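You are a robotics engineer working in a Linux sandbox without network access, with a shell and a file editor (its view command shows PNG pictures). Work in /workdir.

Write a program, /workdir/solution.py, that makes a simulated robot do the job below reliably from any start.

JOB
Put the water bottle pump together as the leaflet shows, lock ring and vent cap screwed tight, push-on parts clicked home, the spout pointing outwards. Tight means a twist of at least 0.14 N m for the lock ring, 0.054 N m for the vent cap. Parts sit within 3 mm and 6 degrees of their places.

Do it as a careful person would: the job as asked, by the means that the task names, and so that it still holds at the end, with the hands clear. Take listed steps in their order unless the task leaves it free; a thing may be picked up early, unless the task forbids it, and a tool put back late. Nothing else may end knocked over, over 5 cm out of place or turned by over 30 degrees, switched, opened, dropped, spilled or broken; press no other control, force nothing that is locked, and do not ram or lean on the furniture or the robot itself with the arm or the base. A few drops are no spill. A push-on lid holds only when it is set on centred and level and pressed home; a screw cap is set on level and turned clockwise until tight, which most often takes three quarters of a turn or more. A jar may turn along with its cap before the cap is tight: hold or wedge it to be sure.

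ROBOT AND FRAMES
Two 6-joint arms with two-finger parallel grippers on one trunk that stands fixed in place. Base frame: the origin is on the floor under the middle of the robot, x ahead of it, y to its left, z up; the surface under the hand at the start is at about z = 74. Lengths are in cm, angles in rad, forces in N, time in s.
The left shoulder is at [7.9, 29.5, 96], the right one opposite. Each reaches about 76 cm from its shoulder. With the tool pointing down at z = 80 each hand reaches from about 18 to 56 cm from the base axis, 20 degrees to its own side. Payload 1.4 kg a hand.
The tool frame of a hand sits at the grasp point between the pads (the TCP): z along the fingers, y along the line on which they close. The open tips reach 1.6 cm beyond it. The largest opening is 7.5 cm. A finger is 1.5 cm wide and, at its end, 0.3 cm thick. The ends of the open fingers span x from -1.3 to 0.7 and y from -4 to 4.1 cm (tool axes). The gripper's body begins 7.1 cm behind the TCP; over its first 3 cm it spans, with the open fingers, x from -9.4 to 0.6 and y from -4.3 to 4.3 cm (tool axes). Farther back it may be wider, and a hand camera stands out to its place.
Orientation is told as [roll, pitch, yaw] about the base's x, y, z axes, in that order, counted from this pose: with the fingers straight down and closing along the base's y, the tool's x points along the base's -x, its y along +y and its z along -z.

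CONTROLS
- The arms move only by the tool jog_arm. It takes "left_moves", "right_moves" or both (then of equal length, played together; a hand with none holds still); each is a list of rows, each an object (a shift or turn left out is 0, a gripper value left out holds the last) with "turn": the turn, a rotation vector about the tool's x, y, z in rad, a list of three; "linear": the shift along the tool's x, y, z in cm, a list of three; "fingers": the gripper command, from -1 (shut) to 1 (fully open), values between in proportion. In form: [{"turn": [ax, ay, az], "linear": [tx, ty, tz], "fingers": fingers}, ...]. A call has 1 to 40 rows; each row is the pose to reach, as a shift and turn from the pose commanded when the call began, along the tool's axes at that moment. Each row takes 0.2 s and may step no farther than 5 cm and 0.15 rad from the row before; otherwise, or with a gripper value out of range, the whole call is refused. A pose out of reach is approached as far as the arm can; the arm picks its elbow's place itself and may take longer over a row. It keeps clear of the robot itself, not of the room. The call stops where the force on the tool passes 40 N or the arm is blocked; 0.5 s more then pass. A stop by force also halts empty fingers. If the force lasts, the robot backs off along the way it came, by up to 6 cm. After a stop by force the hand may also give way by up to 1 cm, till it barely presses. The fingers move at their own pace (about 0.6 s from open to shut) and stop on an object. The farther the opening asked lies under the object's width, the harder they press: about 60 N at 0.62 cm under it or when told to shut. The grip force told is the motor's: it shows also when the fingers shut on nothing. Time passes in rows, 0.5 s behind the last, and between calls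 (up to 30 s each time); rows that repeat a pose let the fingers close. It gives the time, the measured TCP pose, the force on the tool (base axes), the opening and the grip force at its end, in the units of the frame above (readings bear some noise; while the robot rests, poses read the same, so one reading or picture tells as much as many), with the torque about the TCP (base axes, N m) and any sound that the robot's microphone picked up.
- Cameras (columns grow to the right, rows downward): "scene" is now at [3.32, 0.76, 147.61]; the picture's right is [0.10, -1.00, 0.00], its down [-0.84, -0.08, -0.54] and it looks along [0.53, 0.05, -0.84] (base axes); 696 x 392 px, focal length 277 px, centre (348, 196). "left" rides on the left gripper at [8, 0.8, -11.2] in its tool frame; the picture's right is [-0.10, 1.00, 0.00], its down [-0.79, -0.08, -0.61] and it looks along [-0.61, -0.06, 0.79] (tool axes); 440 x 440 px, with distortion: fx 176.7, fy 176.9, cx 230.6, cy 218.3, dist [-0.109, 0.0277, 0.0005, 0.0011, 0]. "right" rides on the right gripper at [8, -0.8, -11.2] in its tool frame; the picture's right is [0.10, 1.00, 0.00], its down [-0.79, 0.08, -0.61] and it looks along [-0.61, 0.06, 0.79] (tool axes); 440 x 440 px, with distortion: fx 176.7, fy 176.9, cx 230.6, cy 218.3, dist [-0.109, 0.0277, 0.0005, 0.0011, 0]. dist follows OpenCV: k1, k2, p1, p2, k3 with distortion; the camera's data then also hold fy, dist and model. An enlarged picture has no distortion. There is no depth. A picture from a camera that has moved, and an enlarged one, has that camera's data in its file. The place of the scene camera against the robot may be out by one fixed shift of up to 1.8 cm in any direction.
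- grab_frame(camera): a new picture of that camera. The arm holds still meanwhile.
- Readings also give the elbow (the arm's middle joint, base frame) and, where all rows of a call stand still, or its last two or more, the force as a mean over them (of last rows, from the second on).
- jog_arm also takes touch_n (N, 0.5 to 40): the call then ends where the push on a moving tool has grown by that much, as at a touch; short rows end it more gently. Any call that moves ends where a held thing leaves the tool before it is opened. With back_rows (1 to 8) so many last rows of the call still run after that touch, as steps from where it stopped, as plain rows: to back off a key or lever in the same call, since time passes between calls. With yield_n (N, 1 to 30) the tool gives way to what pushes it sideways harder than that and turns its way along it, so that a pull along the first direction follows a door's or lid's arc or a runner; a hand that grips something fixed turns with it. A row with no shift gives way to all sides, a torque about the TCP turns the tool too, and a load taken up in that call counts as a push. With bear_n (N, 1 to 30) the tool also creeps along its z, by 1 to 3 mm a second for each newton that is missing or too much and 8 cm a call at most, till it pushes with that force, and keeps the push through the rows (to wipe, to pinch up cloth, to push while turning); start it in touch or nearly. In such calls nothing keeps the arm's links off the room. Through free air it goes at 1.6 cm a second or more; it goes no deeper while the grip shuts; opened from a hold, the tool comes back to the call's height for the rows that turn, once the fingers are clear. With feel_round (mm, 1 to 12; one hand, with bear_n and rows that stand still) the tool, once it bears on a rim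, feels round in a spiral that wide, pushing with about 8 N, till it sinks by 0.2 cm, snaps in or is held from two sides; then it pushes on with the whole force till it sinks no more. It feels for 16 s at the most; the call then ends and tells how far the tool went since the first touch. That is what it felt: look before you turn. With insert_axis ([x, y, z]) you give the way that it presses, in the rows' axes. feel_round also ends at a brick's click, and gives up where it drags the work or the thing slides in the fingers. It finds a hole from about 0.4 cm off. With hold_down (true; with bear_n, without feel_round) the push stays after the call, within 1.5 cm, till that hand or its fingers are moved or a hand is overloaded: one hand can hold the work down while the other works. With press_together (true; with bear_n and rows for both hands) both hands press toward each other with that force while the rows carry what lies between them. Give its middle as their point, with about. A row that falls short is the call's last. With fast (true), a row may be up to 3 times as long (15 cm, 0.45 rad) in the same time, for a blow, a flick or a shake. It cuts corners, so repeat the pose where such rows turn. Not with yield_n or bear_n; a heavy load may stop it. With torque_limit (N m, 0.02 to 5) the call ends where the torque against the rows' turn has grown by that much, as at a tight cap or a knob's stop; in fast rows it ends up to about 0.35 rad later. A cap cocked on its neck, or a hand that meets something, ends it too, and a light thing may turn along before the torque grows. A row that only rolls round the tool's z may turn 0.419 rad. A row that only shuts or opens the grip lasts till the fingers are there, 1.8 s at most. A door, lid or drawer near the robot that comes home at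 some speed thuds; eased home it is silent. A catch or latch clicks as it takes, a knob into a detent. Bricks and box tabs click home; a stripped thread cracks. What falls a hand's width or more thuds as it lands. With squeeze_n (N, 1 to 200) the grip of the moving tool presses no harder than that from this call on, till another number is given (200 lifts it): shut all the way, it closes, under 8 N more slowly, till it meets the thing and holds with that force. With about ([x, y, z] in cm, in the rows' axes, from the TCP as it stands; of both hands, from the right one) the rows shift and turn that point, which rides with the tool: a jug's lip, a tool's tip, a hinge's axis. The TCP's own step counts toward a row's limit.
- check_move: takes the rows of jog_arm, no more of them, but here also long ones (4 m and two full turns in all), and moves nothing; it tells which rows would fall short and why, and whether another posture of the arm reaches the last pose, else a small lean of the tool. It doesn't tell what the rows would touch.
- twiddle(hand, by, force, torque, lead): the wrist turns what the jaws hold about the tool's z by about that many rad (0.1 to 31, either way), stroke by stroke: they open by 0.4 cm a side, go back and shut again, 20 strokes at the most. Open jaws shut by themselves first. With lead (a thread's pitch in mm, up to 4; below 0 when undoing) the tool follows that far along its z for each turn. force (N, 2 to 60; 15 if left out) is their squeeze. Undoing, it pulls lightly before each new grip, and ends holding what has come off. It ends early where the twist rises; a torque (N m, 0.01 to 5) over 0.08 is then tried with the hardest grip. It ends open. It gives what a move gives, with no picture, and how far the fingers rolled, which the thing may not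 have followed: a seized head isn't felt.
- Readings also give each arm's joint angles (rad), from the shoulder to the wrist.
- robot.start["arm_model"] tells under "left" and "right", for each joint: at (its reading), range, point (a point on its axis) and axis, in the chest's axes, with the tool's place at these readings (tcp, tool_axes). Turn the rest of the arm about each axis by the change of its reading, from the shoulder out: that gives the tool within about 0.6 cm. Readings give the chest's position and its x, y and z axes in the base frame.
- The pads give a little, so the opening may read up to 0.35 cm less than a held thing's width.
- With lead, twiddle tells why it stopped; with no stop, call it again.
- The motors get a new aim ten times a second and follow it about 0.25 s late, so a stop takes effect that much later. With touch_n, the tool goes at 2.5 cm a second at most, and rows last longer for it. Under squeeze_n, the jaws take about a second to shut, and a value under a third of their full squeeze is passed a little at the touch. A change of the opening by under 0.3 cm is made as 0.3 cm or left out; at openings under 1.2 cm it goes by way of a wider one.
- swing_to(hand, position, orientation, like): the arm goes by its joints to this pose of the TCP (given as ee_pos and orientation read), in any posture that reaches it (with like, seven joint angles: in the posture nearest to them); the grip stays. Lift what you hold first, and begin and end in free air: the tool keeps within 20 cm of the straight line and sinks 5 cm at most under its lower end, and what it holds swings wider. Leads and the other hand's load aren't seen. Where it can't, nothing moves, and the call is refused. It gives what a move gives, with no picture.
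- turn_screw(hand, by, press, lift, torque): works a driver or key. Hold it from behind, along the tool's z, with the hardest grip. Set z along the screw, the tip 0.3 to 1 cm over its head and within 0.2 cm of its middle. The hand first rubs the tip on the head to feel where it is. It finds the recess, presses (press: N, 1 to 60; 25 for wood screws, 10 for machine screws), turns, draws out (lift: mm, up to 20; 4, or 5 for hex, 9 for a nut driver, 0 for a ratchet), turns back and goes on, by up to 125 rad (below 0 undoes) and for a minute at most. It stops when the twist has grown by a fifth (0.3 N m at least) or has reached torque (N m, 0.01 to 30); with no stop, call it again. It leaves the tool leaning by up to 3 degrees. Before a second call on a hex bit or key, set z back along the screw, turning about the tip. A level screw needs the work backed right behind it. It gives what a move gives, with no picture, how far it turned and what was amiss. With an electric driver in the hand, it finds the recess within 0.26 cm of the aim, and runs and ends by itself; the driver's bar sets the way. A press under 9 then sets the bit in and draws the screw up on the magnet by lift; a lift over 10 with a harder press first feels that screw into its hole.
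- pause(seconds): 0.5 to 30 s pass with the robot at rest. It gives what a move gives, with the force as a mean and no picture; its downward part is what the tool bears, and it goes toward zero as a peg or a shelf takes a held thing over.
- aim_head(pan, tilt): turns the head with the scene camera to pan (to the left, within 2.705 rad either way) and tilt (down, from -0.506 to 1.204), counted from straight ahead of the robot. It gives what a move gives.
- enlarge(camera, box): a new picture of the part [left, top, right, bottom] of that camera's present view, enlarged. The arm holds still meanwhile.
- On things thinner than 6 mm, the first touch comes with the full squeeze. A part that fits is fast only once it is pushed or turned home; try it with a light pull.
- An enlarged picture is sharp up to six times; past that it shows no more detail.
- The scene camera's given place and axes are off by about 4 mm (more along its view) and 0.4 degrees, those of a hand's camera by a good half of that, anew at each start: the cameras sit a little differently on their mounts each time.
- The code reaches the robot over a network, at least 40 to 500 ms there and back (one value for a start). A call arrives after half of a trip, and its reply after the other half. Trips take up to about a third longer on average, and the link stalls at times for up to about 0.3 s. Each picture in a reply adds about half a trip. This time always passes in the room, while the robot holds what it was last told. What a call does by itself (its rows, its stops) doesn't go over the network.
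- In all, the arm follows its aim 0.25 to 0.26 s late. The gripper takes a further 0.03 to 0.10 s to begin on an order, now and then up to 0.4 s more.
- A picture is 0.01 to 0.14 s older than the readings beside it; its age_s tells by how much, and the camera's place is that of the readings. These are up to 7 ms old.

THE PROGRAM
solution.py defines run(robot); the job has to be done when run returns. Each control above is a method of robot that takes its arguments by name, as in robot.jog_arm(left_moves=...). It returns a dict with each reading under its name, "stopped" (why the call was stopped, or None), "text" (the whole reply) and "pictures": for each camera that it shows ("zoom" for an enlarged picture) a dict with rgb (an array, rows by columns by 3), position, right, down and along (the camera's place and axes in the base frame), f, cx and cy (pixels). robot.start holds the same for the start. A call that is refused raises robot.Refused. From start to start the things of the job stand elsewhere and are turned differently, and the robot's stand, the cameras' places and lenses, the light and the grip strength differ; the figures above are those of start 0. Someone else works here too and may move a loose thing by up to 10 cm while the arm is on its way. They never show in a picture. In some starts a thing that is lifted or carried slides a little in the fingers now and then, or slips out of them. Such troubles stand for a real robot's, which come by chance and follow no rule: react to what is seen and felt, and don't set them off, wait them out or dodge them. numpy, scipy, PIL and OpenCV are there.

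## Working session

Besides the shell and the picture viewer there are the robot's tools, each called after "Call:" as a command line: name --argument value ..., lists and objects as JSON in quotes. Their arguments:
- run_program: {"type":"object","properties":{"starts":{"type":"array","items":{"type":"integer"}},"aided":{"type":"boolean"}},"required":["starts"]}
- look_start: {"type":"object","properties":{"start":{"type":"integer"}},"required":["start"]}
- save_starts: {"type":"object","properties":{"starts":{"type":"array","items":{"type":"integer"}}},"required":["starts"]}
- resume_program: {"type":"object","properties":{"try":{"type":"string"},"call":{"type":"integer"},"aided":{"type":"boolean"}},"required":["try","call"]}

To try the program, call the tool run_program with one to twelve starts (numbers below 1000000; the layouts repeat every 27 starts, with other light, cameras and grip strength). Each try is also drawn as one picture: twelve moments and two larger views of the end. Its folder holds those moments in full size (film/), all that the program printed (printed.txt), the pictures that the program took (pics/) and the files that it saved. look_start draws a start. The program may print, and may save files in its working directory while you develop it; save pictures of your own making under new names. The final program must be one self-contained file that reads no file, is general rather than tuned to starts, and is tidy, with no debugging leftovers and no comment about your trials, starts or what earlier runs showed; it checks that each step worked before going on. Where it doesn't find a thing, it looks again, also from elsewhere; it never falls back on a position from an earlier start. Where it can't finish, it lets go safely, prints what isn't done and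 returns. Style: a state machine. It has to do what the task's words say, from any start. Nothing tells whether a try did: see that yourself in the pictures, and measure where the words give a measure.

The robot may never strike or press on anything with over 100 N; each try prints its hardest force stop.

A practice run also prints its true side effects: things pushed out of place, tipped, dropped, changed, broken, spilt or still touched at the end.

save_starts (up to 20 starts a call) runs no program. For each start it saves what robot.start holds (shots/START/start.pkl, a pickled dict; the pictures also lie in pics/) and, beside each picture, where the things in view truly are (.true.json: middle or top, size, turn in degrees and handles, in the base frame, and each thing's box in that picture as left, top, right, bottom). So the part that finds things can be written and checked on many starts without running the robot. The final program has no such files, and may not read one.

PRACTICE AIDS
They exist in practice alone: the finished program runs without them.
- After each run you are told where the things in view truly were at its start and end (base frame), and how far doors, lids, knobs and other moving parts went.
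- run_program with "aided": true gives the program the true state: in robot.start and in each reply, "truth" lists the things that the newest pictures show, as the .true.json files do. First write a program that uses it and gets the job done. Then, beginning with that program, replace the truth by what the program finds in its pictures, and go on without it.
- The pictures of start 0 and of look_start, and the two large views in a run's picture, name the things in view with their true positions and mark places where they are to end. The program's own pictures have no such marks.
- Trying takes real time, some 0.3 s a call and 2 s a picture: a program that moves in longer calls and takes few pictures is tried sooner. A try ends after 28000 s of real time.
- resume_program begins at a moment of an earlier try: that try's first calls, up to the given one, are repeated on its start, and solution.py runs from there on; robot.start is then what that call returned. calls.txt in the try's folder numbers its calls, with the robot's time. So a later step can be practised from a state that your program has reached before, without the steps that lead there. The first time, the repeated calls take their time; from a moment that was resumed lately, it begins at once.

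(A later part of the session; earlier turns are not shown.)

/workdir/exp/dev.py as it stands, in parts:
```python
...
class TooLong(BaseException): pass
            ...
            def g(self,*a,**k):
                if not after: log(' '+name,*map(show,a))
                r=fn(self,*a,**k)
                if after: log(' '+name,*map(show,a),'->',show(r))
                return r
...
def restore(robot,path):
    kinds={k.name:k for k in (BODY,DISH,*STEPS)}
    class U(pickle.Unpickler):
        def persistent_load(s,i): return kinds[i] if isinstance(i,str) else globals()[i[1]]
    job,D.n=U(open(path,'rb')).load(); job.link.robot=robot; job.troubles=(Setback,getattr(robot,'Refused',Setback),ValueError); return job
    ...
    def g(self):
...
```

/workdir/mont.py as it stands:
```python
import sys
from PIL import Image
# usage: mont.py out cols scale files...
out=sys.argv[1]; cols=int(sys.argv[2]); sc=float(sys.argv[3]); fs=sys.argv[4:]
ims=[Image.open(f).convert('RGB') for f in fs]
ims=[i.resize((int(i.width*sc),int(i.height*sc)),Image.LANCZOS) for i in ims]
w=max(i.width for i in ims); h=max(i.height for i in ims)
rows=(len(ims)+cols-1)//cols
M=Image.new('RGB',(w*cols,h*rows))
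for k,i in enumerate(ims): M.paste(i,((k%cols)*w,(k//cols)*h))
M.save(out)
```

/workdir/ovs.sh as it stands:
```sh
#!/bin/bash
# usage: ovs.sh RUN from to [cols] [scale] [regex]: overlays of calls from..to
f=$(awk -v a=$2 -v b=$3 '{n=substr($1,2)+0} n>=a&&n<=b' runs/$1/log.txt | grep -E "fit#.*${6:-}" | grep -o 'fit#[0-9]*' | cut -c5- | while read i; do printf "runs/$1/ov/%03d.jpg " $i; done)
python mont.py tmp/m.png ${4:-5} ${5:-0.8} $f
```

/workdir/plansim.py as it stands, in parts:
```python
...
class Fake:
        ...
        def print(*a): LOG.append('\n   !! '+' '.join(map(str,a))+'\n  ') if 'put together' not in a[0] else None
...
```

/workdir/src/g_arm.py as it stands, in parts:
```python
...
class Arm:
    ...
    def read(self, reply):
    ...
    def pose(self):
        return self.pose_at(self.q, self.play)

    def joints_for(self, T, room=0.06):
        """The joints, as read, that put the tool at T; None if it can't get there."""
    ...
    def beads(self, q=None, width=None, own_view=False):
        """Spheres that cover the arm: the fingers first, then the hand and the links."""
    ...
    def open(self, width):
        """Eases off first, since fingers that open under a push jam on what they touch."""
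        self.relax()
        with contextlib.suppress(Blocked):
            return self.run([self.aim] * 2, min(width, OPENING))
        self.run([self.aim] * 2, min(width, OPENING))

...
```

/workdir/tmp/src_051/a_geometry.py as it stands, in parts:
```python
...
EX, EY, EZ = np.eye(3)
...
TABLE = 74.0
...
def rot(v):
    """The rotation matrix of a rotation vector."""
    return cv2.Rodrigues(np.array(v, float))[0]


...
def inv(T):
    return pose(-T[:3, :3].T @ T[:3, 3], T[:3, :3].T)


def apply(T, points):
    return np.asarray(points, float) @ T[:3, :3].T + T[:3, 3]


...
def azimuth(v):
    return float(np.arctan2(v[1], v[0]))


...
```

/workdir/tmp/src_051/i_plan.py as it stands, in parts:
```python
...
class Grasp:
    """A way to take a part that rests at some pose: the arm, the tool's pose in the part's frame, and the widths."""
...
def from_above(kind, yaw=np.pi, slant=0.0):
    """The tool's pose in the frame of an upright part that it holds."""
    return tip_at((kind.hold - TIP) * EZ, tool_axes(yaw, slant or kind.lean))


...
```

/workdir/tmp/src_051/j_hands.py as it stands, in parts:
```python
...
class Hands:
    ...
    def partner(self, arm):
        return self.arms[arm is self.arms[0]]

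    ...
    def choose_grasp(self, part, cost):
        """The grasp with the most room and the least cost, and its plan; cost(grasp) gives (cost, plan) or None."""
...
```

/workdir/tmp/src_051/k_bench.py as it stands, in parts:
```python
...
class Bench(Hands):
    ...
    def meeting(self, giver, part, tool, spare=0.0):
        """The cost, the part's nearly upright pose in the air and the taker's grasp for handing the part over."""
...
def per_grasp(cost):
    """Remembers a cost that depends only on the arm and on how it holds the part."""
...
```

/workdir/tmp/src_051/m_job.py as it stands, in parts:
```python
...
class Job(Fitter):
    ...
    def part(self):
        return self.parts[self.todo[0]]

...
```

```bash
cd /workdir && sed -n '/STATE advance riser pipe/,$p' runs/051_start74/log.txt | grep -v "fit#\|hover\|descend" | cut -c1-200 | head -130
```

```text
[784 1654] STATE advance riser pipe real 1859
[786 1659]  let_go
[789 1665] STATE survey spout real 1866
[793 1669] STATE fetch spout real 1869
[793 1669]  station spout -> left
[793 1669]  move spout 
[793 1669]  take spout left 0.75
[795 1675] TROUBLE Lost('the spout is not where it was') reach < take < pick < move < <genexpr> < bring < fetch
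[795 1675] STATE recover spout real 1871
[797 1680] STATE survey spout real 1873
[800 1680]  search spout    -> True
[800 1680]  calibrate right -> False
[800 1680] STATE survey spout real 1876
[803 1680] STATE fetch spout real 1878
[803 1680]  station spout -> left
[803 1680]  move spout 
[803 1680]  move spout 
[803 1680]  move spout 
[803 1680]  drag spout
[817 1726] STATE survey spout real 1892
[821 1730]  search spout    -> True
[821 1730] STATE fetch spout real 1897
[821 1730]  station spout -> left
[821 1730]  move spout 
[821 1730]  take spout left 0.90
[832 1754]  put_down left 
[842 1773] STATE survey spout real 1914
[846 1778] STATE fetch spout real 1917
[846 1778]  station spout -> left
[846 1778]  move spout 
[846 1778]  take spout left 0.50
[857 1801]  put_down left 
[868 1817] STATE survey spout real 1932
[872 1820] STATE fetch spout real 1936
[872 1820]  station spout -> left
[872 1820]  move spout 
[872 1820]  take spout left 0.54
[884 1848]  put_down left 
[893 1861] STATE survey spout real 1955
[897 1866] STATE fetch spout real 1958
[897 1866]  station spout -> left
[897 1866]  move spout 
[897 1866]  take spout left 0.50
[906 1884]  put_down left 
[915 1896] STATE survey spout real 1972
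[919 1900] STATE fetch spout real 1975
[919 1900]  station spout -> left
[919 1900]  move spout 
[919 1900]  take spout left 0.50
[928 1919]  put_down left 
[937 1933] STATE survey spout real 1991
[941 1937] STATE fetch spout real 1994
[941 1937]  station spout -> left
[941 1937]  move spout 
[941 1937]  take spout left 0.50
[950 1957]  put_down left 
[960 1971] STATE survey spout real 2011
[964 1975] STATE fetch spout real 2014
[964 1975]  station spout -> left
[964 1975]  move spout 
[964 1975]  take spout left 0.54
[975 2000]  put_down left 
[985 2016] STATE survey spout real 2031
[989 2020] STATE fetch spout real 2034
[989 2020]  station spout -> left
[989 2020]  move spout 
[989 2020]  take spout right 0.75
[999 2042]  put_down right 
[1007 2056] STATE survey spout real 2049
[1011 2060] STATE fetch spout real 2052
[1011 2060]  station spout -> left
[1011 2060]  move spout 
[1011 2060]  take spout right 0.75
[1023 2087]  put_down right 
[1032 2100] STATE survey spout real 2068
[1036 2104] STATE fetch spout real 2071
[1036 2104]  station spout -> left
[1036 2104]  move spout 
[1036 2104]  take spout left 0.50
[1049 2134]  put_down left 
[1058 2147] STATE survey spout real 2088
[1062 2151] STATE fetch spout real 2091
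[1062 2151]  station spout -> left
[1062 2151]  move spout 
[1062 2151]  take spout left 0.50
[1075 2182]  put_down left 
[1087 2205] STATE survey spout real 2113
[1091 2209] STATE fetch spout real 2116
[1091 2209]  station spout -> left
[1091 2209]  move spout 
[1091 2209]  take spout left 0.54
[1105 2243]  put_down left 
[1116 2259] STATE survey spout real 2135
[1120 2263] STATE fetch spout real 2138
[1120 2263]  station spout -> left
[1120 2263]  move spout 
[1120 2263]  take spout left 0.54
[1132 2292]  put_down left 
[1140 2303] STATE survey spout real 2155
[1144 2307] STATE fetch spout real 2157
[1144 2307]  station spout -> left
[1144 2307]  move spout 
[1144 2307]  take spout left 0.54
[1153 2329]  put_down left 
[1164 2346] STATE survey spout real 2175
[1168 2350] STATE fetch spout real 2178
[1168 2350]  station spout -> left
[1168 2350]  move spout 
[1168 2350]  take spout left 0.50
[1177 2370]  put_down left 
[1189 2389] STATE survey spout real 2194
[1193 2393] STATE fetch spout real 2197
[1193 2393]  station spout -> left
[1193 2393]  move spout 
[1193 2393]  take spout left 0.54
[1203 2416]  put_down left 
[1211 2429] STATE survey spout real 2211
[1215 2432] STATE fetch spout real 2214
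[1215 2432]  station spout -> left
[1215 2432]  move spout 
[1215 2432]  take spout left 0.54
[1226 2458]  put_down left 
[1235 2472] STATE survey spout real 2229
[1239 2476] STATE fetch spout real 2232
[1239 2476]  station spout -> left
[1239 2476]  move spout 
[1239 2476]  take spout right 0.75
[1248 2496]  put_down right 
[1256 2509] STATE survey spout real 2247
[1260 2513] STATE fetch spout real 2250
```

```bash
cd /workdir && python - <<'EOF'
import pickle,numpy as np,glob
np.set_printoptions(precision=2,suppress=True,linewidth=200)
for run in '041_start22 047_start39 047_start46 048_start55 048_start58'.split():
    rec=pickle.load(open('runs/%s/rec.pkl'%run,'rb'))
    for i,(n,name,k,r,arms) in enumerate(rec):
        if 'left the tool' in (r['stopped'] or ''):
            s='left' if 'left hand' in r['stopped'] else 'right'
            print(run,n,s,[(rec[j][3][s+'_width'],rec[j][3][s+'_grip_force'],round(rec[j][3][s+'_ee_pos'][2],1)) for j in range(i-1,min(i+3,len(rec)))],r['stopped'][:60])
EOF
for s in 65 71 77 68; do echo "== $s"; sed -n '/STATE advance vent cap/,/STATE advance riser pipe/p' runs/051_start$s/log.txt | grep -v "fit#.* s \(dish\|press\|spout\|pump\)\|hover\|STATE survey\|station\|REPLY\|fit#.*pump body" | cut -c1-130 | head -44; done
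```

```text
041_start22 51 right [(4.81, 26.6, 82.4), (0.17, 0.0, 85.8), (0.0, 43.7, 85.8), (0.0, 44.0, 103.6)] stopped in row 5 (right hand): the held thing left the tool;
047_start39 247 right [(4.83, 30.0, 79.5), (1.84, 0.1, 83.2), (0.0, 45.9, 83.2), (0.0, 45.7, 103.1)] stopped in row 6 (right hand): the held thing left the tool;
047_start46 82 right [(3.73, 3.6, 76.0), (2.02, 0.0, 79.7), (0.0, 10.0, 79.7), (0.0, 10.1, 103.5)] stopped in row 6 (right hand): the held thing left the tool;
048_start55 88 right [(3.76, 2.9, 79.2), (0.79, 0.2, 84.9), (0.0, 0.1, 84.8), (0.0, 0.0, 103.6)] stopped in row 9 (right hand): the held thing left the tool;
048_start58 60 left [(4.84, 25.5, 82.0), (0.41, 0.0, 87.0), (0.0, 0.0, 87.0), (0.0, 0.1, 103.5)] stopped in row 4 (left hand): the held thing left the tool; 
== 65
[693 1436] STATE advance vent cap real 1660
[694 1440]  let_go
[702 1451]   fit#214 s riser pipe 0.66 145 [ 0.    0.   -0.01] [-0.  0.  0.]
[702 1451] STATE fetch riser pipe real 1671
[702 1451]  move pump body 
[702 1451]  take pump body right 0.00
[708 1463]   descend [-0.17 -0.09 -0.29 -0.44  1.36 -0.24] F [-0. -1.  3.  5.  7. -5.]
[710 1467]  put_down right 
[716 1480]   descend [ 0.04 -0.06  0.1  -0.55  0.15 -0.25] F [-3. -2.  5. -5. -8. -1.]
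[724 1488]   fit#222 s riser pipe 0.66 145 [ 0.    0.   -0.01] [-0.  0. -0.]
[724 1488] STATE fetch riser pipe real 1696
[724 1488]  take riser pipe left 0.20
[726 1494]   fit#223 l riser pipe 0.86 273 [-0.02  0.08 -0.02] [-0.   0.1 -0.5]
[729 1498]   fit#224 l riser pipe 0.84 366 [-0.49  0.61 -0.04] [ 0.1 -0.2 -2.8]
[731 1502]   descend [-0.14  0.   -0.24  0.49  0.34 -0.84] F [-1.  2.  3.  0. 11. -1.]
[733 1506]  hand_over left
[734 1506]   fit#225 l riser pipe 0.79 274 [-0.11  0.38 -0.02] [-0.1 -0.2 -1.5]
[734 1506] TROUBLE Setback("the riser pipe can't be handed over as it is held") hand_over < bring < fetch
[734 1506] STATE recover riser pipe real 1706
[739 1512]  put_away left
[739 1512]  put_down left 
[741 1517]   fit#230 l riser pipe 0.87 324 [ 0.13 -0.29  0.08] [0.  0.1 0.6]
[744 1522]   descend [ 0.2  -0.17  0.05 -0.42 -0.72  0.2 ] F [-0.  2.  6. 16. -8. -3.]
[752 1530]   fit#235 s riser pipe 0.65 146 [ 0.11  0.19 -0.01] [ 0.1 -0.1  1. ]
[752 1530] STATE fetch riser pipe real 1723
[752 1530]  take riser pipe left 0.20
[754 1536]   fit#236 l riser pipe 0.87 273 [ 0.02  0.03 -0.02] [ 0.1 -0.1 -0.5]
[757 1540]   fit#237 l riser pipe 0.86 389 [-0.15 -0.04 -0.05] [-0.   0.1 -0.5]
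[758 1541]   descend [-0.21  0.12 -0.19  0.24 -0.02  0.03] F [ 0.  1.  5.  2. -1. -2.]
[760 1545]  hand_over left
[761 1545]   fit#238 l riser pipe 0.79 326 [-0.21  0.26  0.16] [-0.3  0.3 -0.6]
[761 1545] TROUBLE Setback("the riser pipe can't be handed over as it is held") hand_over < bring < fetch
[761 1545] STATE recover riser pipe real 1732
[766 1552]  put_away left
[766 1552]  put_down left 
[768 1557]   fit#243 l riser pipe 0.80 355 [ 0.14 -0.3   0.08] [ 0.2 -0.1  0.6]
[773 1564]   descend [-0.03 -0.03  0.12 -0.11 -0.49 -0.13] F [ -5.   5.   9.  12. -15.   0.]
[783 1572]   fit#248 s riser pipe 0.67 146 [ 0.    0.   -0.02] [ 0.1 -0.1  0. ]
[783 1572]  search riser pipe   -> True
[783 1572] STATE fetch riser pipe real 1755
[783 1572]  take riser pipe left 0.20
[785 1580]   fit#249 l riser pipe 0.86 273 [-0.06 -0.01  0.04] [-0.1  0.2 -0.7]
[788 1584]   fit#250 l riser pipe 0.86 392 [-0.09 -0.    0.06] [-0.1  0.2 -0.4]
[789 1586]   descend [-0.25  0.12 -0.19  0.46  0.77  0.04] F [ 2.  2.  5.  5. -9.  2.]
== 71
[726 1445] STATE advance vent cap real 1680
[728 1450]  let_go
[738 1459]   fit#223 s riser pipe 0.67 143 [ 0.  0. -0.] [-0.  0. -0.]
[738 1459] STATE fetch riser pipe real 1691
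[738 1459]  move pump body 
[738 1459]  take pump body right 0.00
[744 1472]   descend [-0.03  0.05 -0.15 -0.28 -0.04 -0.11] F [-2. -2.  1. -5.  0.  6.]
[746 1476]  put_down right 
[752 1490]   descend [-0.12 -0.01  0.04 -0.03  0.13 -0.24] F [-1. -1.  3. 16.  2.  1.]
[762 1500]   fit#231 s riser pipe 0.67 143 [ 0.  0. -0.] [ 0. -0. -0.]
[762 1500] STATE fetch riser pipe real 1721
[762 1500]  take riser pipe left 0.20
[764 1508]   fit#232 l riser pipe 0.84 276 [-0.02  0.05  0.01] [-0.1  0.4 -0.4]
[767 1511]   fit#233 l riser pipe 0.83 401 [-0.11  0.04 -0.01] [-0.1  0.4 -0.7]
[768 1513]   descend [-0.18  0.24 -0.06  0.28  0.39  0.03] F [ 1.  0.  3. -2. 11. -1.]
[770 1517]  hand_over left
[771 1517]   fit#234 l riser pipe 0.79 308 [-0.11  0.53  0.12] [ 0.  -0.4 -0.9]
[771 1517] TROUBLE Setback("the riser pipe can't be handed over as it is held") hand_over < bring < fetch
[771 1517] STATE recover riser pipe real 1731
[777 1523]  put_away left
[777 1523]  put_down left 
[779 1529]   fit#239 l riser pipe 0.78 304 [ 0.27 -0.39  0.18] [ 0.2 -0.3  0.1]
[784 1536]   descend [ 0.05 -0.19  0.14 -0.58 -0.88  0.05] F [  0.   2.   6.  13. -11.  -8.]
[794 1544]   fit#244 s riser pipe 0.66 144 [-0.16  0.25 -0.01] [ 0.1 -0.2  1.8]
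[794 1544] STATE fetch riser pipe real 1750
[794 1544]  take riser pipe left 0.20
[796 1551]   fit#245 l riser pipe 0.82 273 [-0.06  0.1  -0.02] [-0.1  0.3 -0.3]
[799 1555]   fit#246 l riser pipe 0.83 394 [-0.03 -0.04  0.02] [-0.1  0.2 -0.4]
[802 1560]   descend [-0.19  0.1  -0.15  0.15 -0.19 -0.07] F [-1.  1.  2. -4.  5. -3.]
[804 1564]  hand_over left
[805 1564]   fit#247 l riser pipe 0.79 316 [-0.25  0.36  0.07] [ 0.1 -0.6 -0.8]
[805 1564] TROUBLE Setback("the riser pipe can't be handed over as it is held") hand_over < bring < fetch
[805 1564] STATE recover riser pipe real 1764
[811 1570]  put_away left
[811 1570]  put_down left 
[813 1576]   fit#252 l riser pipe 0.84 321 [ 0.13 -0.12  0.07] [ 0.  -0.1 -0.3]
[818 1583]   descend [-0.26 -0.06  0.12  0.14 -0.05 -0.2 ] F [  3.  -0.   7.  11. -15.  -4.]
[830 1591]   fit#257 s riser pipe 0.65 144 [ 0. -0.  0.] [ 0.1 -0.3  0.1]
[830 1591]  search riser pipe   -> True
[830 1591] STATE fetch riser pipe real 1787
[830 1591]  take riser pipe left 0.20
[832 1601]   fit#258 l riser pipe 0.82 273 [ 0.05 -0.03  0.02] [-0.1  0.2 -0.5]
[835 1604]   fit#259 l riser pipe 0.84 401 [-0.15  0.09 -0.03] [-0.1  0.2 -0.4]
[837 1607]   descend [-0.11 -0.01  0.04  0.18 -0.03  0.22] F [-3.  2.  3. 10.  2. -6.]
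== 77
[831 1673] STATE advance vent cap real 1752
[832 1677]  let_go
[840 1687]   fit#265 s riser pipe 0.64 132 [-0.01  0.    0.01] [ 0.  -0.1  0. ]
[840 1687] STATE fetch riser pipe real 1762
[840 1687]  move pump body 
[840 1687]  take pump body right 0.00
[847 1701]   descend [-0.41 -0.05 -0.26 -1.04  1.27 -0.04] F [ -6.  -2.   3. -10.   1.   0.]
[849 1705]  put_down right 
[854 1715]   descend [ 0.1  -0.02  0.04 -0.52 -0.18  0.44] F [-6. -5.  3. -3. -6.  2.]
[862 1724]   fit#273 s riser pipe 0.65 134 [-0.02 -0.    0.02] [ 0.1 -0.1 -0.1]
[862 1724] STATE fetch riser pipe real 1791
[862 1724]  take riser pipe right 0.20
[864 1735]   fit#274 r riser pipe 0.78 274 [-0.01 -0.12  0.05] [ 0.  -0.1 -0.4]
[867 1739]   fit#275 r riser pipe 0.75 393 [-0.07  0.08  0.08] [ 0.1 -0.2 -0.2]
[871 1746]   descend [-0.27 -0.07 -0.26 -0.74  0.5   0.4 ] F [-4. -3.  4.  3.  6.  3.]
[873 1750]  hand_over right
[874 1750]   fit#276 r riser pipe 0.82 349 [-0.14 -0.08  0.21] [-0.4  0.8  0.2]
[874 1750] TROUBLE Setback("the riser pipe can't be handed over as it is held") hand_over < bring < fetch
[874 1750] STATE recover riser pipe real 1813
[880 1757]  put_away right
[880 1757]  put_down right 
[882 1762]   fit#281 r riser pipe 0.80 317 [0.3  0.27 0.08] [ 0.4 -0.7  0.1]
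[887 1769]   descend [ 0.07  0.19  0.22  0.27 -0.65  0.23] F [-1. -0.  8. 21.  3. -1.]
[895 1777]   fit#286 s riser pipe 0.66 135 [-0.1  -0.15  0.  ] [-0.   0.1  2. ]
[895 1777] STATE fetch riser pipe real 1831
[895 1777]  take riser pipe right 0.20
[897 1787]   fit#287 r riser pipe 0.77 273 [-0.1   0.02  0.03] [-0.   0.1 -0. ]
[900 1791]   fit#288 r riser pipe 0.76 388 [ 0.07 -0.   -0.  ] [-0.   0.1 -0.1]
[902 1794]   descend [-0.32 -0.18 -0.28 -0.79  0.37  0.21] F [-4. -2.  4.  4.  2. -2.]
[904 1798]  hand_over right
[905 1798]   fit#289 r riser pipe 0.77 340 [ 0.02 -0.16  0.06] [-0.1  0.5  0.8]
[905 1798] TROUBLE Setback("the riser pipe can't be handed over as it is held") hand_over < bring < fetch
[905 1798] STATE recover riser pipe real 1848
[911 1805]  put_away right
[911 1805]  put_down right 
[913 1810]   fit#294 r riser pipe 0.81 314 [0.14 0.18 0.03] [ 0.2 -0.4  0.1]
[918 1817]   descend [-0.14 -0.    0.13 -0.34  0.7   0.21] F [-1. -2.  7. 14. -8. -5.]
[927 1825]   fit#299 s riser pipe 0.65 133 [-0.01  0.    0.01] [ 0. -0.  0.]
[927 1825]  search riser pipe   -> True
[927 1825] STATE fetch riser pipe real 1868
[927 1825]  take riser pipe right 0.00
[929 1837]   fit#300 r riser pipe 0.82 274 [ 0.13 -0.03 -0.01] [ 0.1 -0.2 -0.3]
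[932 1841]   fit#301 r riser pipe 0.85 387 [-0.07  0.05 -0.03] [ 0. -0.  0.]
[933 1842]   descend [ 0.04 -0.13 -0.15 -0.37  0.36 -0.03] F [-0. -1.  3.  6.  9.  1.]
== 68
[786 1479] STATE advance vent cap real 1767
[787 1483]  let_go
[796 1492]   fit#238 s riser pipe 0.85 141 [-0.04 -0.02  0.06] [0. 0. 0.]
[796 1492] STATE fetch riser pipe real 1778
[796 1492]  move pump body 
[796 1492]  take pump body right 0.00
[805 1509]   descend [-0.2  -0.01 -0.14 -0.3   0.81  0.14] F [-2.  0.  3.  6.  2. -3.]
[807 1513]  put_down right 
[813 1524]   descend [-0.08 -0.38  0.05 -0.78  0.52 -1.19] F [ -7.  -6.   2.   4. -12.  -4.]
[822 1533]   fit#246 s riser pipe 0.85 141 [-0.03 -0.02  0.05] [0. 0. 0.]
[822 1533] STATE fetch riser pipe real 1805
[822 1533]  move riser pipe 
[822 1533]  take riser pipe left 0.75
[824 1543]   fit#247 l riser pipe 0.77 203 [ 0.43 -0.13  0.03] [-0.6 -0.3 -0.8]
[827 1546]   fit#248 l riser pipe 0.75 286 [-0.29  0.08 -0.14] [0.1 0.2 0.1]
[834 1560]   descend [-0.08 -0.09 -0.11 -0.58  0.61 -0.21] F [-3.  0.  4.  4.  4. -1.]
[836 1564]  put_down left 
[838 1567]   fit#249 l riser pipe 0.75 244 [-0.15 -0.07 -0.05] [-2.8 -0.1 -0.2]
[843 1574]   descend [ 0.17  0.07  0.21 -0.1  -0.22  0.39] F [-0.  0.  5. 19.  6. -6.]
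[852 1583]   fit#254 s riser pipe 0.76 126 [-1.26  0.06  0.03] [-0.3  0.  -4.9]
[852 1583] STATE fetch riser pipe real 1840
[852 1583]  take riser pipe right 0.00
[854 1593]   fit#255 r riser pipe 0.80 282 [ 0.04 -0.03  0.02] [ 0.  -0.  -0.2]
[857 1596]   fit#256 r riser pipe 0.84 399 [-0.07 -0.05  0.05] [ 0.  -0.  -0.2]
[858 1598]   descend [-0.07 -0.06  0.01 -0.25  0.91  0.28] F [ 0. -0.  3.  0.  4. -5.]
[860 1602]  hand_over right
[861 1602]   fit#257 r riser pipe 0.80 295 [-0.2   0.07  0.08] [-0.6  0.1  0.5]
[863 1606]   fit#258 r riser pipe 0.13 323 [-0.1  -0.55 -0.33] [-0.7 -2.8  0.6]
[864 1606]   fit#259 s riser pipe 0.25 80 [ 0.02 -0.21 -0.29] [21.2  1.6 -0.3]
[864 1606] TROUBLE Setback("the riser pipe can't be seen in the hand") hand_over < bring < fetch
[864 1606] STATE recover riser pipe real 1857
[870 1612]  put_away right
[870 1612]  put_down right 
[872 1617]   fit#264 r riser pipe 0.17 374 [-0.07 -0.33  0.26] [14.4 -1.7  0.9]
[878 1626]   descend [ 0.35  0.4   0.53  0.26 -0.22 -0.36] F [ -6.  -0.  14.  18. -12.   7.]
[887 1633]   fit#269 s riser pipe 0.36 126 [-0.19 -0.83 -0.01] [ 1.4 -0.2 -1.5]
[888 1633]   fit#270 s riser pipe 0.78 146 [-0.01  0.01  0.02] [-0.7  0.1 -0. ]
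[888 1633]  search riser pipe   -> True
[888 1633] STATE fetch riser pipe real 1876
[888 1633]  take riser pipe right 0.20
[890 1640]   fit#271 r riser pipe 0.75 284 [ 0.23 -0.02 -0.04] [-0.2  0.  -0.6]
[893 1644]   fit#272 r riser pipe 0.77 402 [-0.14 -0.02  0.  ] [-0.4  0.   0.5]
[896 1649]   descend [-0.2   0.01 -0.4   0.08  0.96  0.02] F [-2. -0.  5. -5. -1. -5.]
[898 1653]  hand_over right
```

```bash
cd /workdir && cat off.py; cat > tmp/h1.py <<'EOF'
exec(open('/workdir/off.py').read())
import sys
for run,n in (('051_start65',734),('051_start65',761),('051_start71',771),('051_start71',805),('051_start77',874),('051_start77',905)):
    J=restore(None,'/workdir/runs/%s/cp/%d_recover.pkl'%(run,n))
    a=[a for a in J.arms if a.load][0]; p=a.load
    tool=inv(p.local); g=a.grasp.tool
    print(run,n,a.side,'planned',g[2,:3],g[:3,3],'now',tool[2,:3],tool[:3,3],'w',a.width)
    for nm,t,s in(('plan',g,0.05),('plan0',g,0),('now',tool,0)):
        m=J.meeting(a,p,t,s); print('   ',nm,None if m is None else (round(m[0],2),m[1][0][:3,3]))
EOF
python tmp/h1.py; ./ovs.sh 051_start68 254 272 6 1 . 
```

```text
import glob,os
_src=''.join(open(f).read() for f in sorted(glob.glob('/workdir/src/*.py')))+open('/workdir/exp/dev.py').read()
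exec(compile(_src,'all','exec'),globals())
os.makedirs('/workdir/tmp/o',exist_ok=True); os.chdir('/workdir/tmp/o'); D=Dev()
def parked(H):
    for a in H.arms: a.q=a.home.copy(); a.aim=a.q.copy(); a.width=7.5
import json
def zoom_of(run,n,_c={}):
    if run not in _c:
        calls=[int(l.split()[0]) for l in open('/workdir/runs/%s/calls.txt'%run) if 'enlarge' in l]
        _c[run]=dict(zip(calls,sorted(glob.glob('/workdir/runs/%s/pics/*_zoom.png'%run),key=lambda f:int(f.split('/')[-1].split('_')[0]))))
    p=_c[run][n][:-4]; j=json.load(open(p+'.json')); j['rgb']=cv2.imread(p+'.png')[:,:,::-1]; return View(j)
051_start65 734 left planned [-0.99  0.   -0.12] [-0.9   0.    0.89] now [-0.99 -0.01 -0.13] [-0.61 -0.26  0.71] w 1.8
    plan (np.float64(1.69), array([36.,  0., 84.]))
    plan0 (np.float64(1.69), array([36.,  0., 84.]))
    now None
051_start65 761 left planned [-0.99  0.   -0.12] [-0.9   0.    0.88] now [-0.99 -0.01 -0.11] [-0.62 -0.18  0.83] w 1.8
    plan (np.float64(1.69), array([36.,  0., 84.]))
    plan0 (np.float64(1.69), array([36.,  0., 84.]))
    now None
051_start71 771 left planned [-0.99  0.   -0.13] [-0.9  -0.    0.89] now [-0.99 -0.01 -0.14] [-0.65 -0.19  0.64] w 1.8
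    plan (np.float64(1.67), array([36., -6., 84.]))
    plan0 (np.float64(1.61), array([42.,  0., 84.]))
    now None
051_start71 805 left planned [-0.99 -0.   -0.12] [-0.9   0.    0.89] now [-0.99 -0.   -0.13] [-0.59 -0.21  0.77] w 1.8
    plan (np.float64(1.67), array([36., -6., 84.]))
    plan0 (np.float64(1.61), array([42.,  0., 84.]))
    now None
051_start77 874 right planned [-0.99 -0.   -0.12] [-0.91  0.    0.88] now [-0.99 -0.   -0.12] [-0.49  0.09  0.8 ] w 1.84
    plan (np.float64(1.67), array([36.,  0., 84.]))
    plan0 (np.float64(1.31), array([36.,  0., 84.]))
    now None
051_start77 905 right planned [-0.99 -0.   -0.12] [-0.9   0.    0.88] now [-0.99  0.01 -0.12] [-0.56  0.13  0.6 ] w 1.8
    plan (np.float64(1.67), array([36.,  0., 84.]))
    plan0 (np.float64(1.31), array([36.,  0., 84.]))
    now None
```

```bash
cd /workdir && cat > tmp/h2.py <<'EOF'
exec(open('/workdir/off.py').read())
for run,n in (('051_start65',734),('051_start65',761),('051_start71',771),('051_start71',805),('051_start77',874),('051_start77',905)):
    J=restore(None,'/workdir/runs/%s/cp/%d_recover.pkl'%(run,n))
    giver=[a for a in J.arms if a.load][0]; part=giver.load; kind=part.kind; taker=J.partner(giver)
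    T0=J.meeting(giver,part,giver.grasp.tool,0.0)[1][0]
    for nm,tool in (('plan',giver.grasp.tool),('now',inv(part.local))):
        hand=from_above(kind,azimuth(tool[:3,2])); grasp=Grasp(taker,pose(TABLE*EZ),pose(TABLE*EZ)@hand,kind.width,TABLE+kind.height)
        T=T0@pose(R=rot((azimuth(giver.grasp.tool[:3,2])-azimuth(tool[:3,2]))*EZ))
        q=giver.joints_for(T@tool); down=taker.joints_for(T@hand)
        A=giver.beads(q,1.9); B=taker.beads(down,grasp.opening)
        ra,rb=(b[:,3]+(0.7)*(b[:,3]>1.7) for b in (A,B))
        d=cdist(A[:,:3],B[:,:3])-ra[:,None]-rb; i,j=np.unravel_index(d.argmin(),d.shape)
        print(run,n,nm,'min %.2f'%d.min(),i,len(A),'giver',apply(inv(T@tool),A[i,:3]),A[i,3],'taker',apply(inv(T@hand),B[j,:3]),B[j,3])
EOF
python tmp/h2.py
```

```text
051_start65 734 plan min 0.78 36 91 giver [-2.42 -1.33 -1.1 ] 0.38 taker [ 0.55 -1.75  1.45] 0.15
051_start65 734 now min 0.45 36 91 giver [-2.42 -1.33 -1.1 ] 0.38 taker [ 0.55 -1.75  1.45] 0.15
051_start65 761 plan min 0.79 36 91 giver [-2.42 -1.33 -1.1 ] 0.38 taker [ 0.55 -1.75  1.45] 0.15
051_start65 761 now min 0.50 36 91 giver [-2.42 -1.33 -1.1 ] 0.38 taker [ 0.55 -1.75  1.45] 0.15
051_start71 771 plan min 0.77 5 91 giver [-2.43  1.34 -1.1 ] 0.38 taker [0.55 1.75 1.46] 0.15
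051_start71 771 now min 0.48 36 91 giver [-2.43 -1.32 -1.1 ] 0.38 taker [ 0.55 -1.76  1.45] 0.15
051_start71 805 plan min 0.78 5 91 giver [-2.43  1.34 -1.1 ] 0.38 taker [0.55 1.75 1.46] 0.15
051_start71 805 now min 0.42 36 91 giver [-2.43 -1.32 -1.1 ] 0.38 taker [ 0.55 -1.76  1.45] 0.15
051_start77 874 plan min 0.80 36 91 giver [-2.42 -1.33 -1.1 ] 0.38 taker [ 0.55 -1.75  1.46] 0.15
051_start77 874 now min 0.39 5 91 giver [-2.42  1.33 -1.1 ] 0.38 taker [0.55 1.76 1.46] 0.15
051_start77 905 plan min 0.79 36 91 giver [-2.41 -1.33 -1.1 ] 0.38 taker [ 0.55 -1.75  1.46] 0.15
051_start77 905 now min 0.47 5 91 giver [-2.42  1.33 -1.1 ] 0.38 taker [0.55 1.76 1.46] 0.15
```

View /workdir/tmp/m.png

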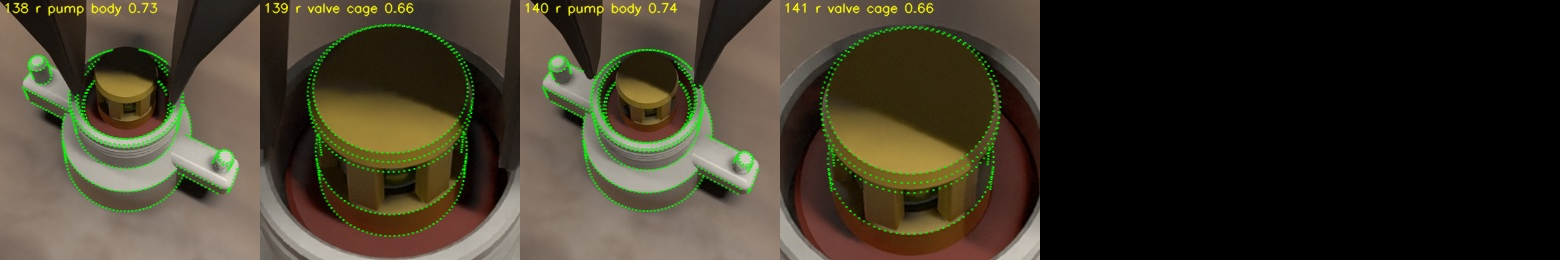

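```bash
cd /workdir && ./ovs.sh 051_start68 853 873 6 1 pipe; python - <<'EOF'
import pickle,numpy as np
rec=pickle.load(open('runs/051_start68/rec.pkl','rb'))
for n,name,k,r,arms in rec:
    if 858<=n<=880: print(n,name,k,r['right_ee_pos'],r['right_width'],r['right_grip_force'],[l for l in r['text'].split('\n') if 'heard' in l])
EOF
```

```text
858 jog_arm {} [40.42, -21.96, 75.85] 3.69 0.0 []
859 jog_arm {'squeeze_n': 30} [40.27, -22.0, 75.7] 1.8 25.8 []
860 jog_arm {} [40.05, -22.08, 79.46] 1.8 26.3 []
862 jog_arm {} [45.82, 18.68, 84.41] 1.78 30.7 []
865 jog_arm {} [31.28, -39.27, 103.63] 1.78 30.8 []
871 jog_arm {} [40.28, -21.54, 79.7] 1.78 31.7 []
873 jog_arm {} [40.78, -21.54, 77.28] 1.78 31.1 []
874 jog_arm {} [41.28, -21.72, 76.81] 1.77 30.6 []
875 jog_arm {} [40.98, -21.82, 76.51] 1.77 30.2 []
876 jog_arm {} [40.92, -21.85, 76.25] 1.77 30.4 []
877 jog_arm {} [40.89, -21.78, 76.13] 1.77 30.7 []
878 jog_arm {} [40.89, -21.79, 76.11] 1.77 29.9 []
879 jog_arm {} [40.96, -21.78, 76.23] 1.77 30.2 []
880 jog_arm {} [40.97, -21.78, 76.24] 3.57 0.1 []
```

View /workdir/tmp/m.png

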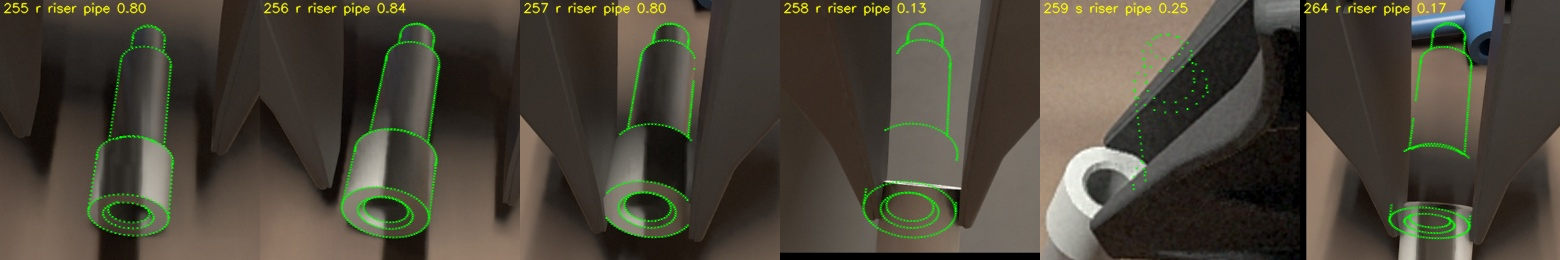

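```bash
cd /workdir && cat > tmp/h3.py <<'EOF'
exec(open('/workdir/off.py').read())
for n in (846,872,897,919,989,1036):
    J=restore(None,'/workdir/runs/051_start74/cp/%d_fetch.pkl'%n); p=J.part
    takers=[J.arms[1]]
    cost=per_grasp(lambda g: J.meeting(g.arm,p,g.tool,spare=0.05) if g.arm in takers else None)
    g,plan=J.choose_grasp(p,cost)
    print(n,p.middle,np.degrees(azimuth(p.pose[:3,0])).round(),'whim',J.whim,None if g is None else (g.arm.side,g.slant,round(g.bend,2)))
EOF
python tmp/h3.py
```

```text
846 [56.06  3.51 74.81] 77.0 whim 0.7 ('right', np.float64(0.6726812023536856), np.float64(0.52))
872 [56.14  3.8  74.8 ] 73.0 whim 0.7 ('right', np.float64(0.6726812023536856), np.float64(0.49))
897 [55.67  3.98 74.8 ] 75.0 whim 0.7 ('right', np.float64(0.6726812023536856), np.float64(0.53))
919 [55.86  3.58 74.8 ] 72.0 whim 0.7 ('right', np.float64(0.6726812023536856), np.float64(0.54))
989 [55.65  4.05 74.81] 72.0 whim 0.7 ('right', np.float64(0.6726812023536856), np.float64(0.53))
1036 [55.76  3.85 74.8 ] 74.0 whim 0.7 ('right', np.float64(0.6726812023536856), np.float64(0.52))
```

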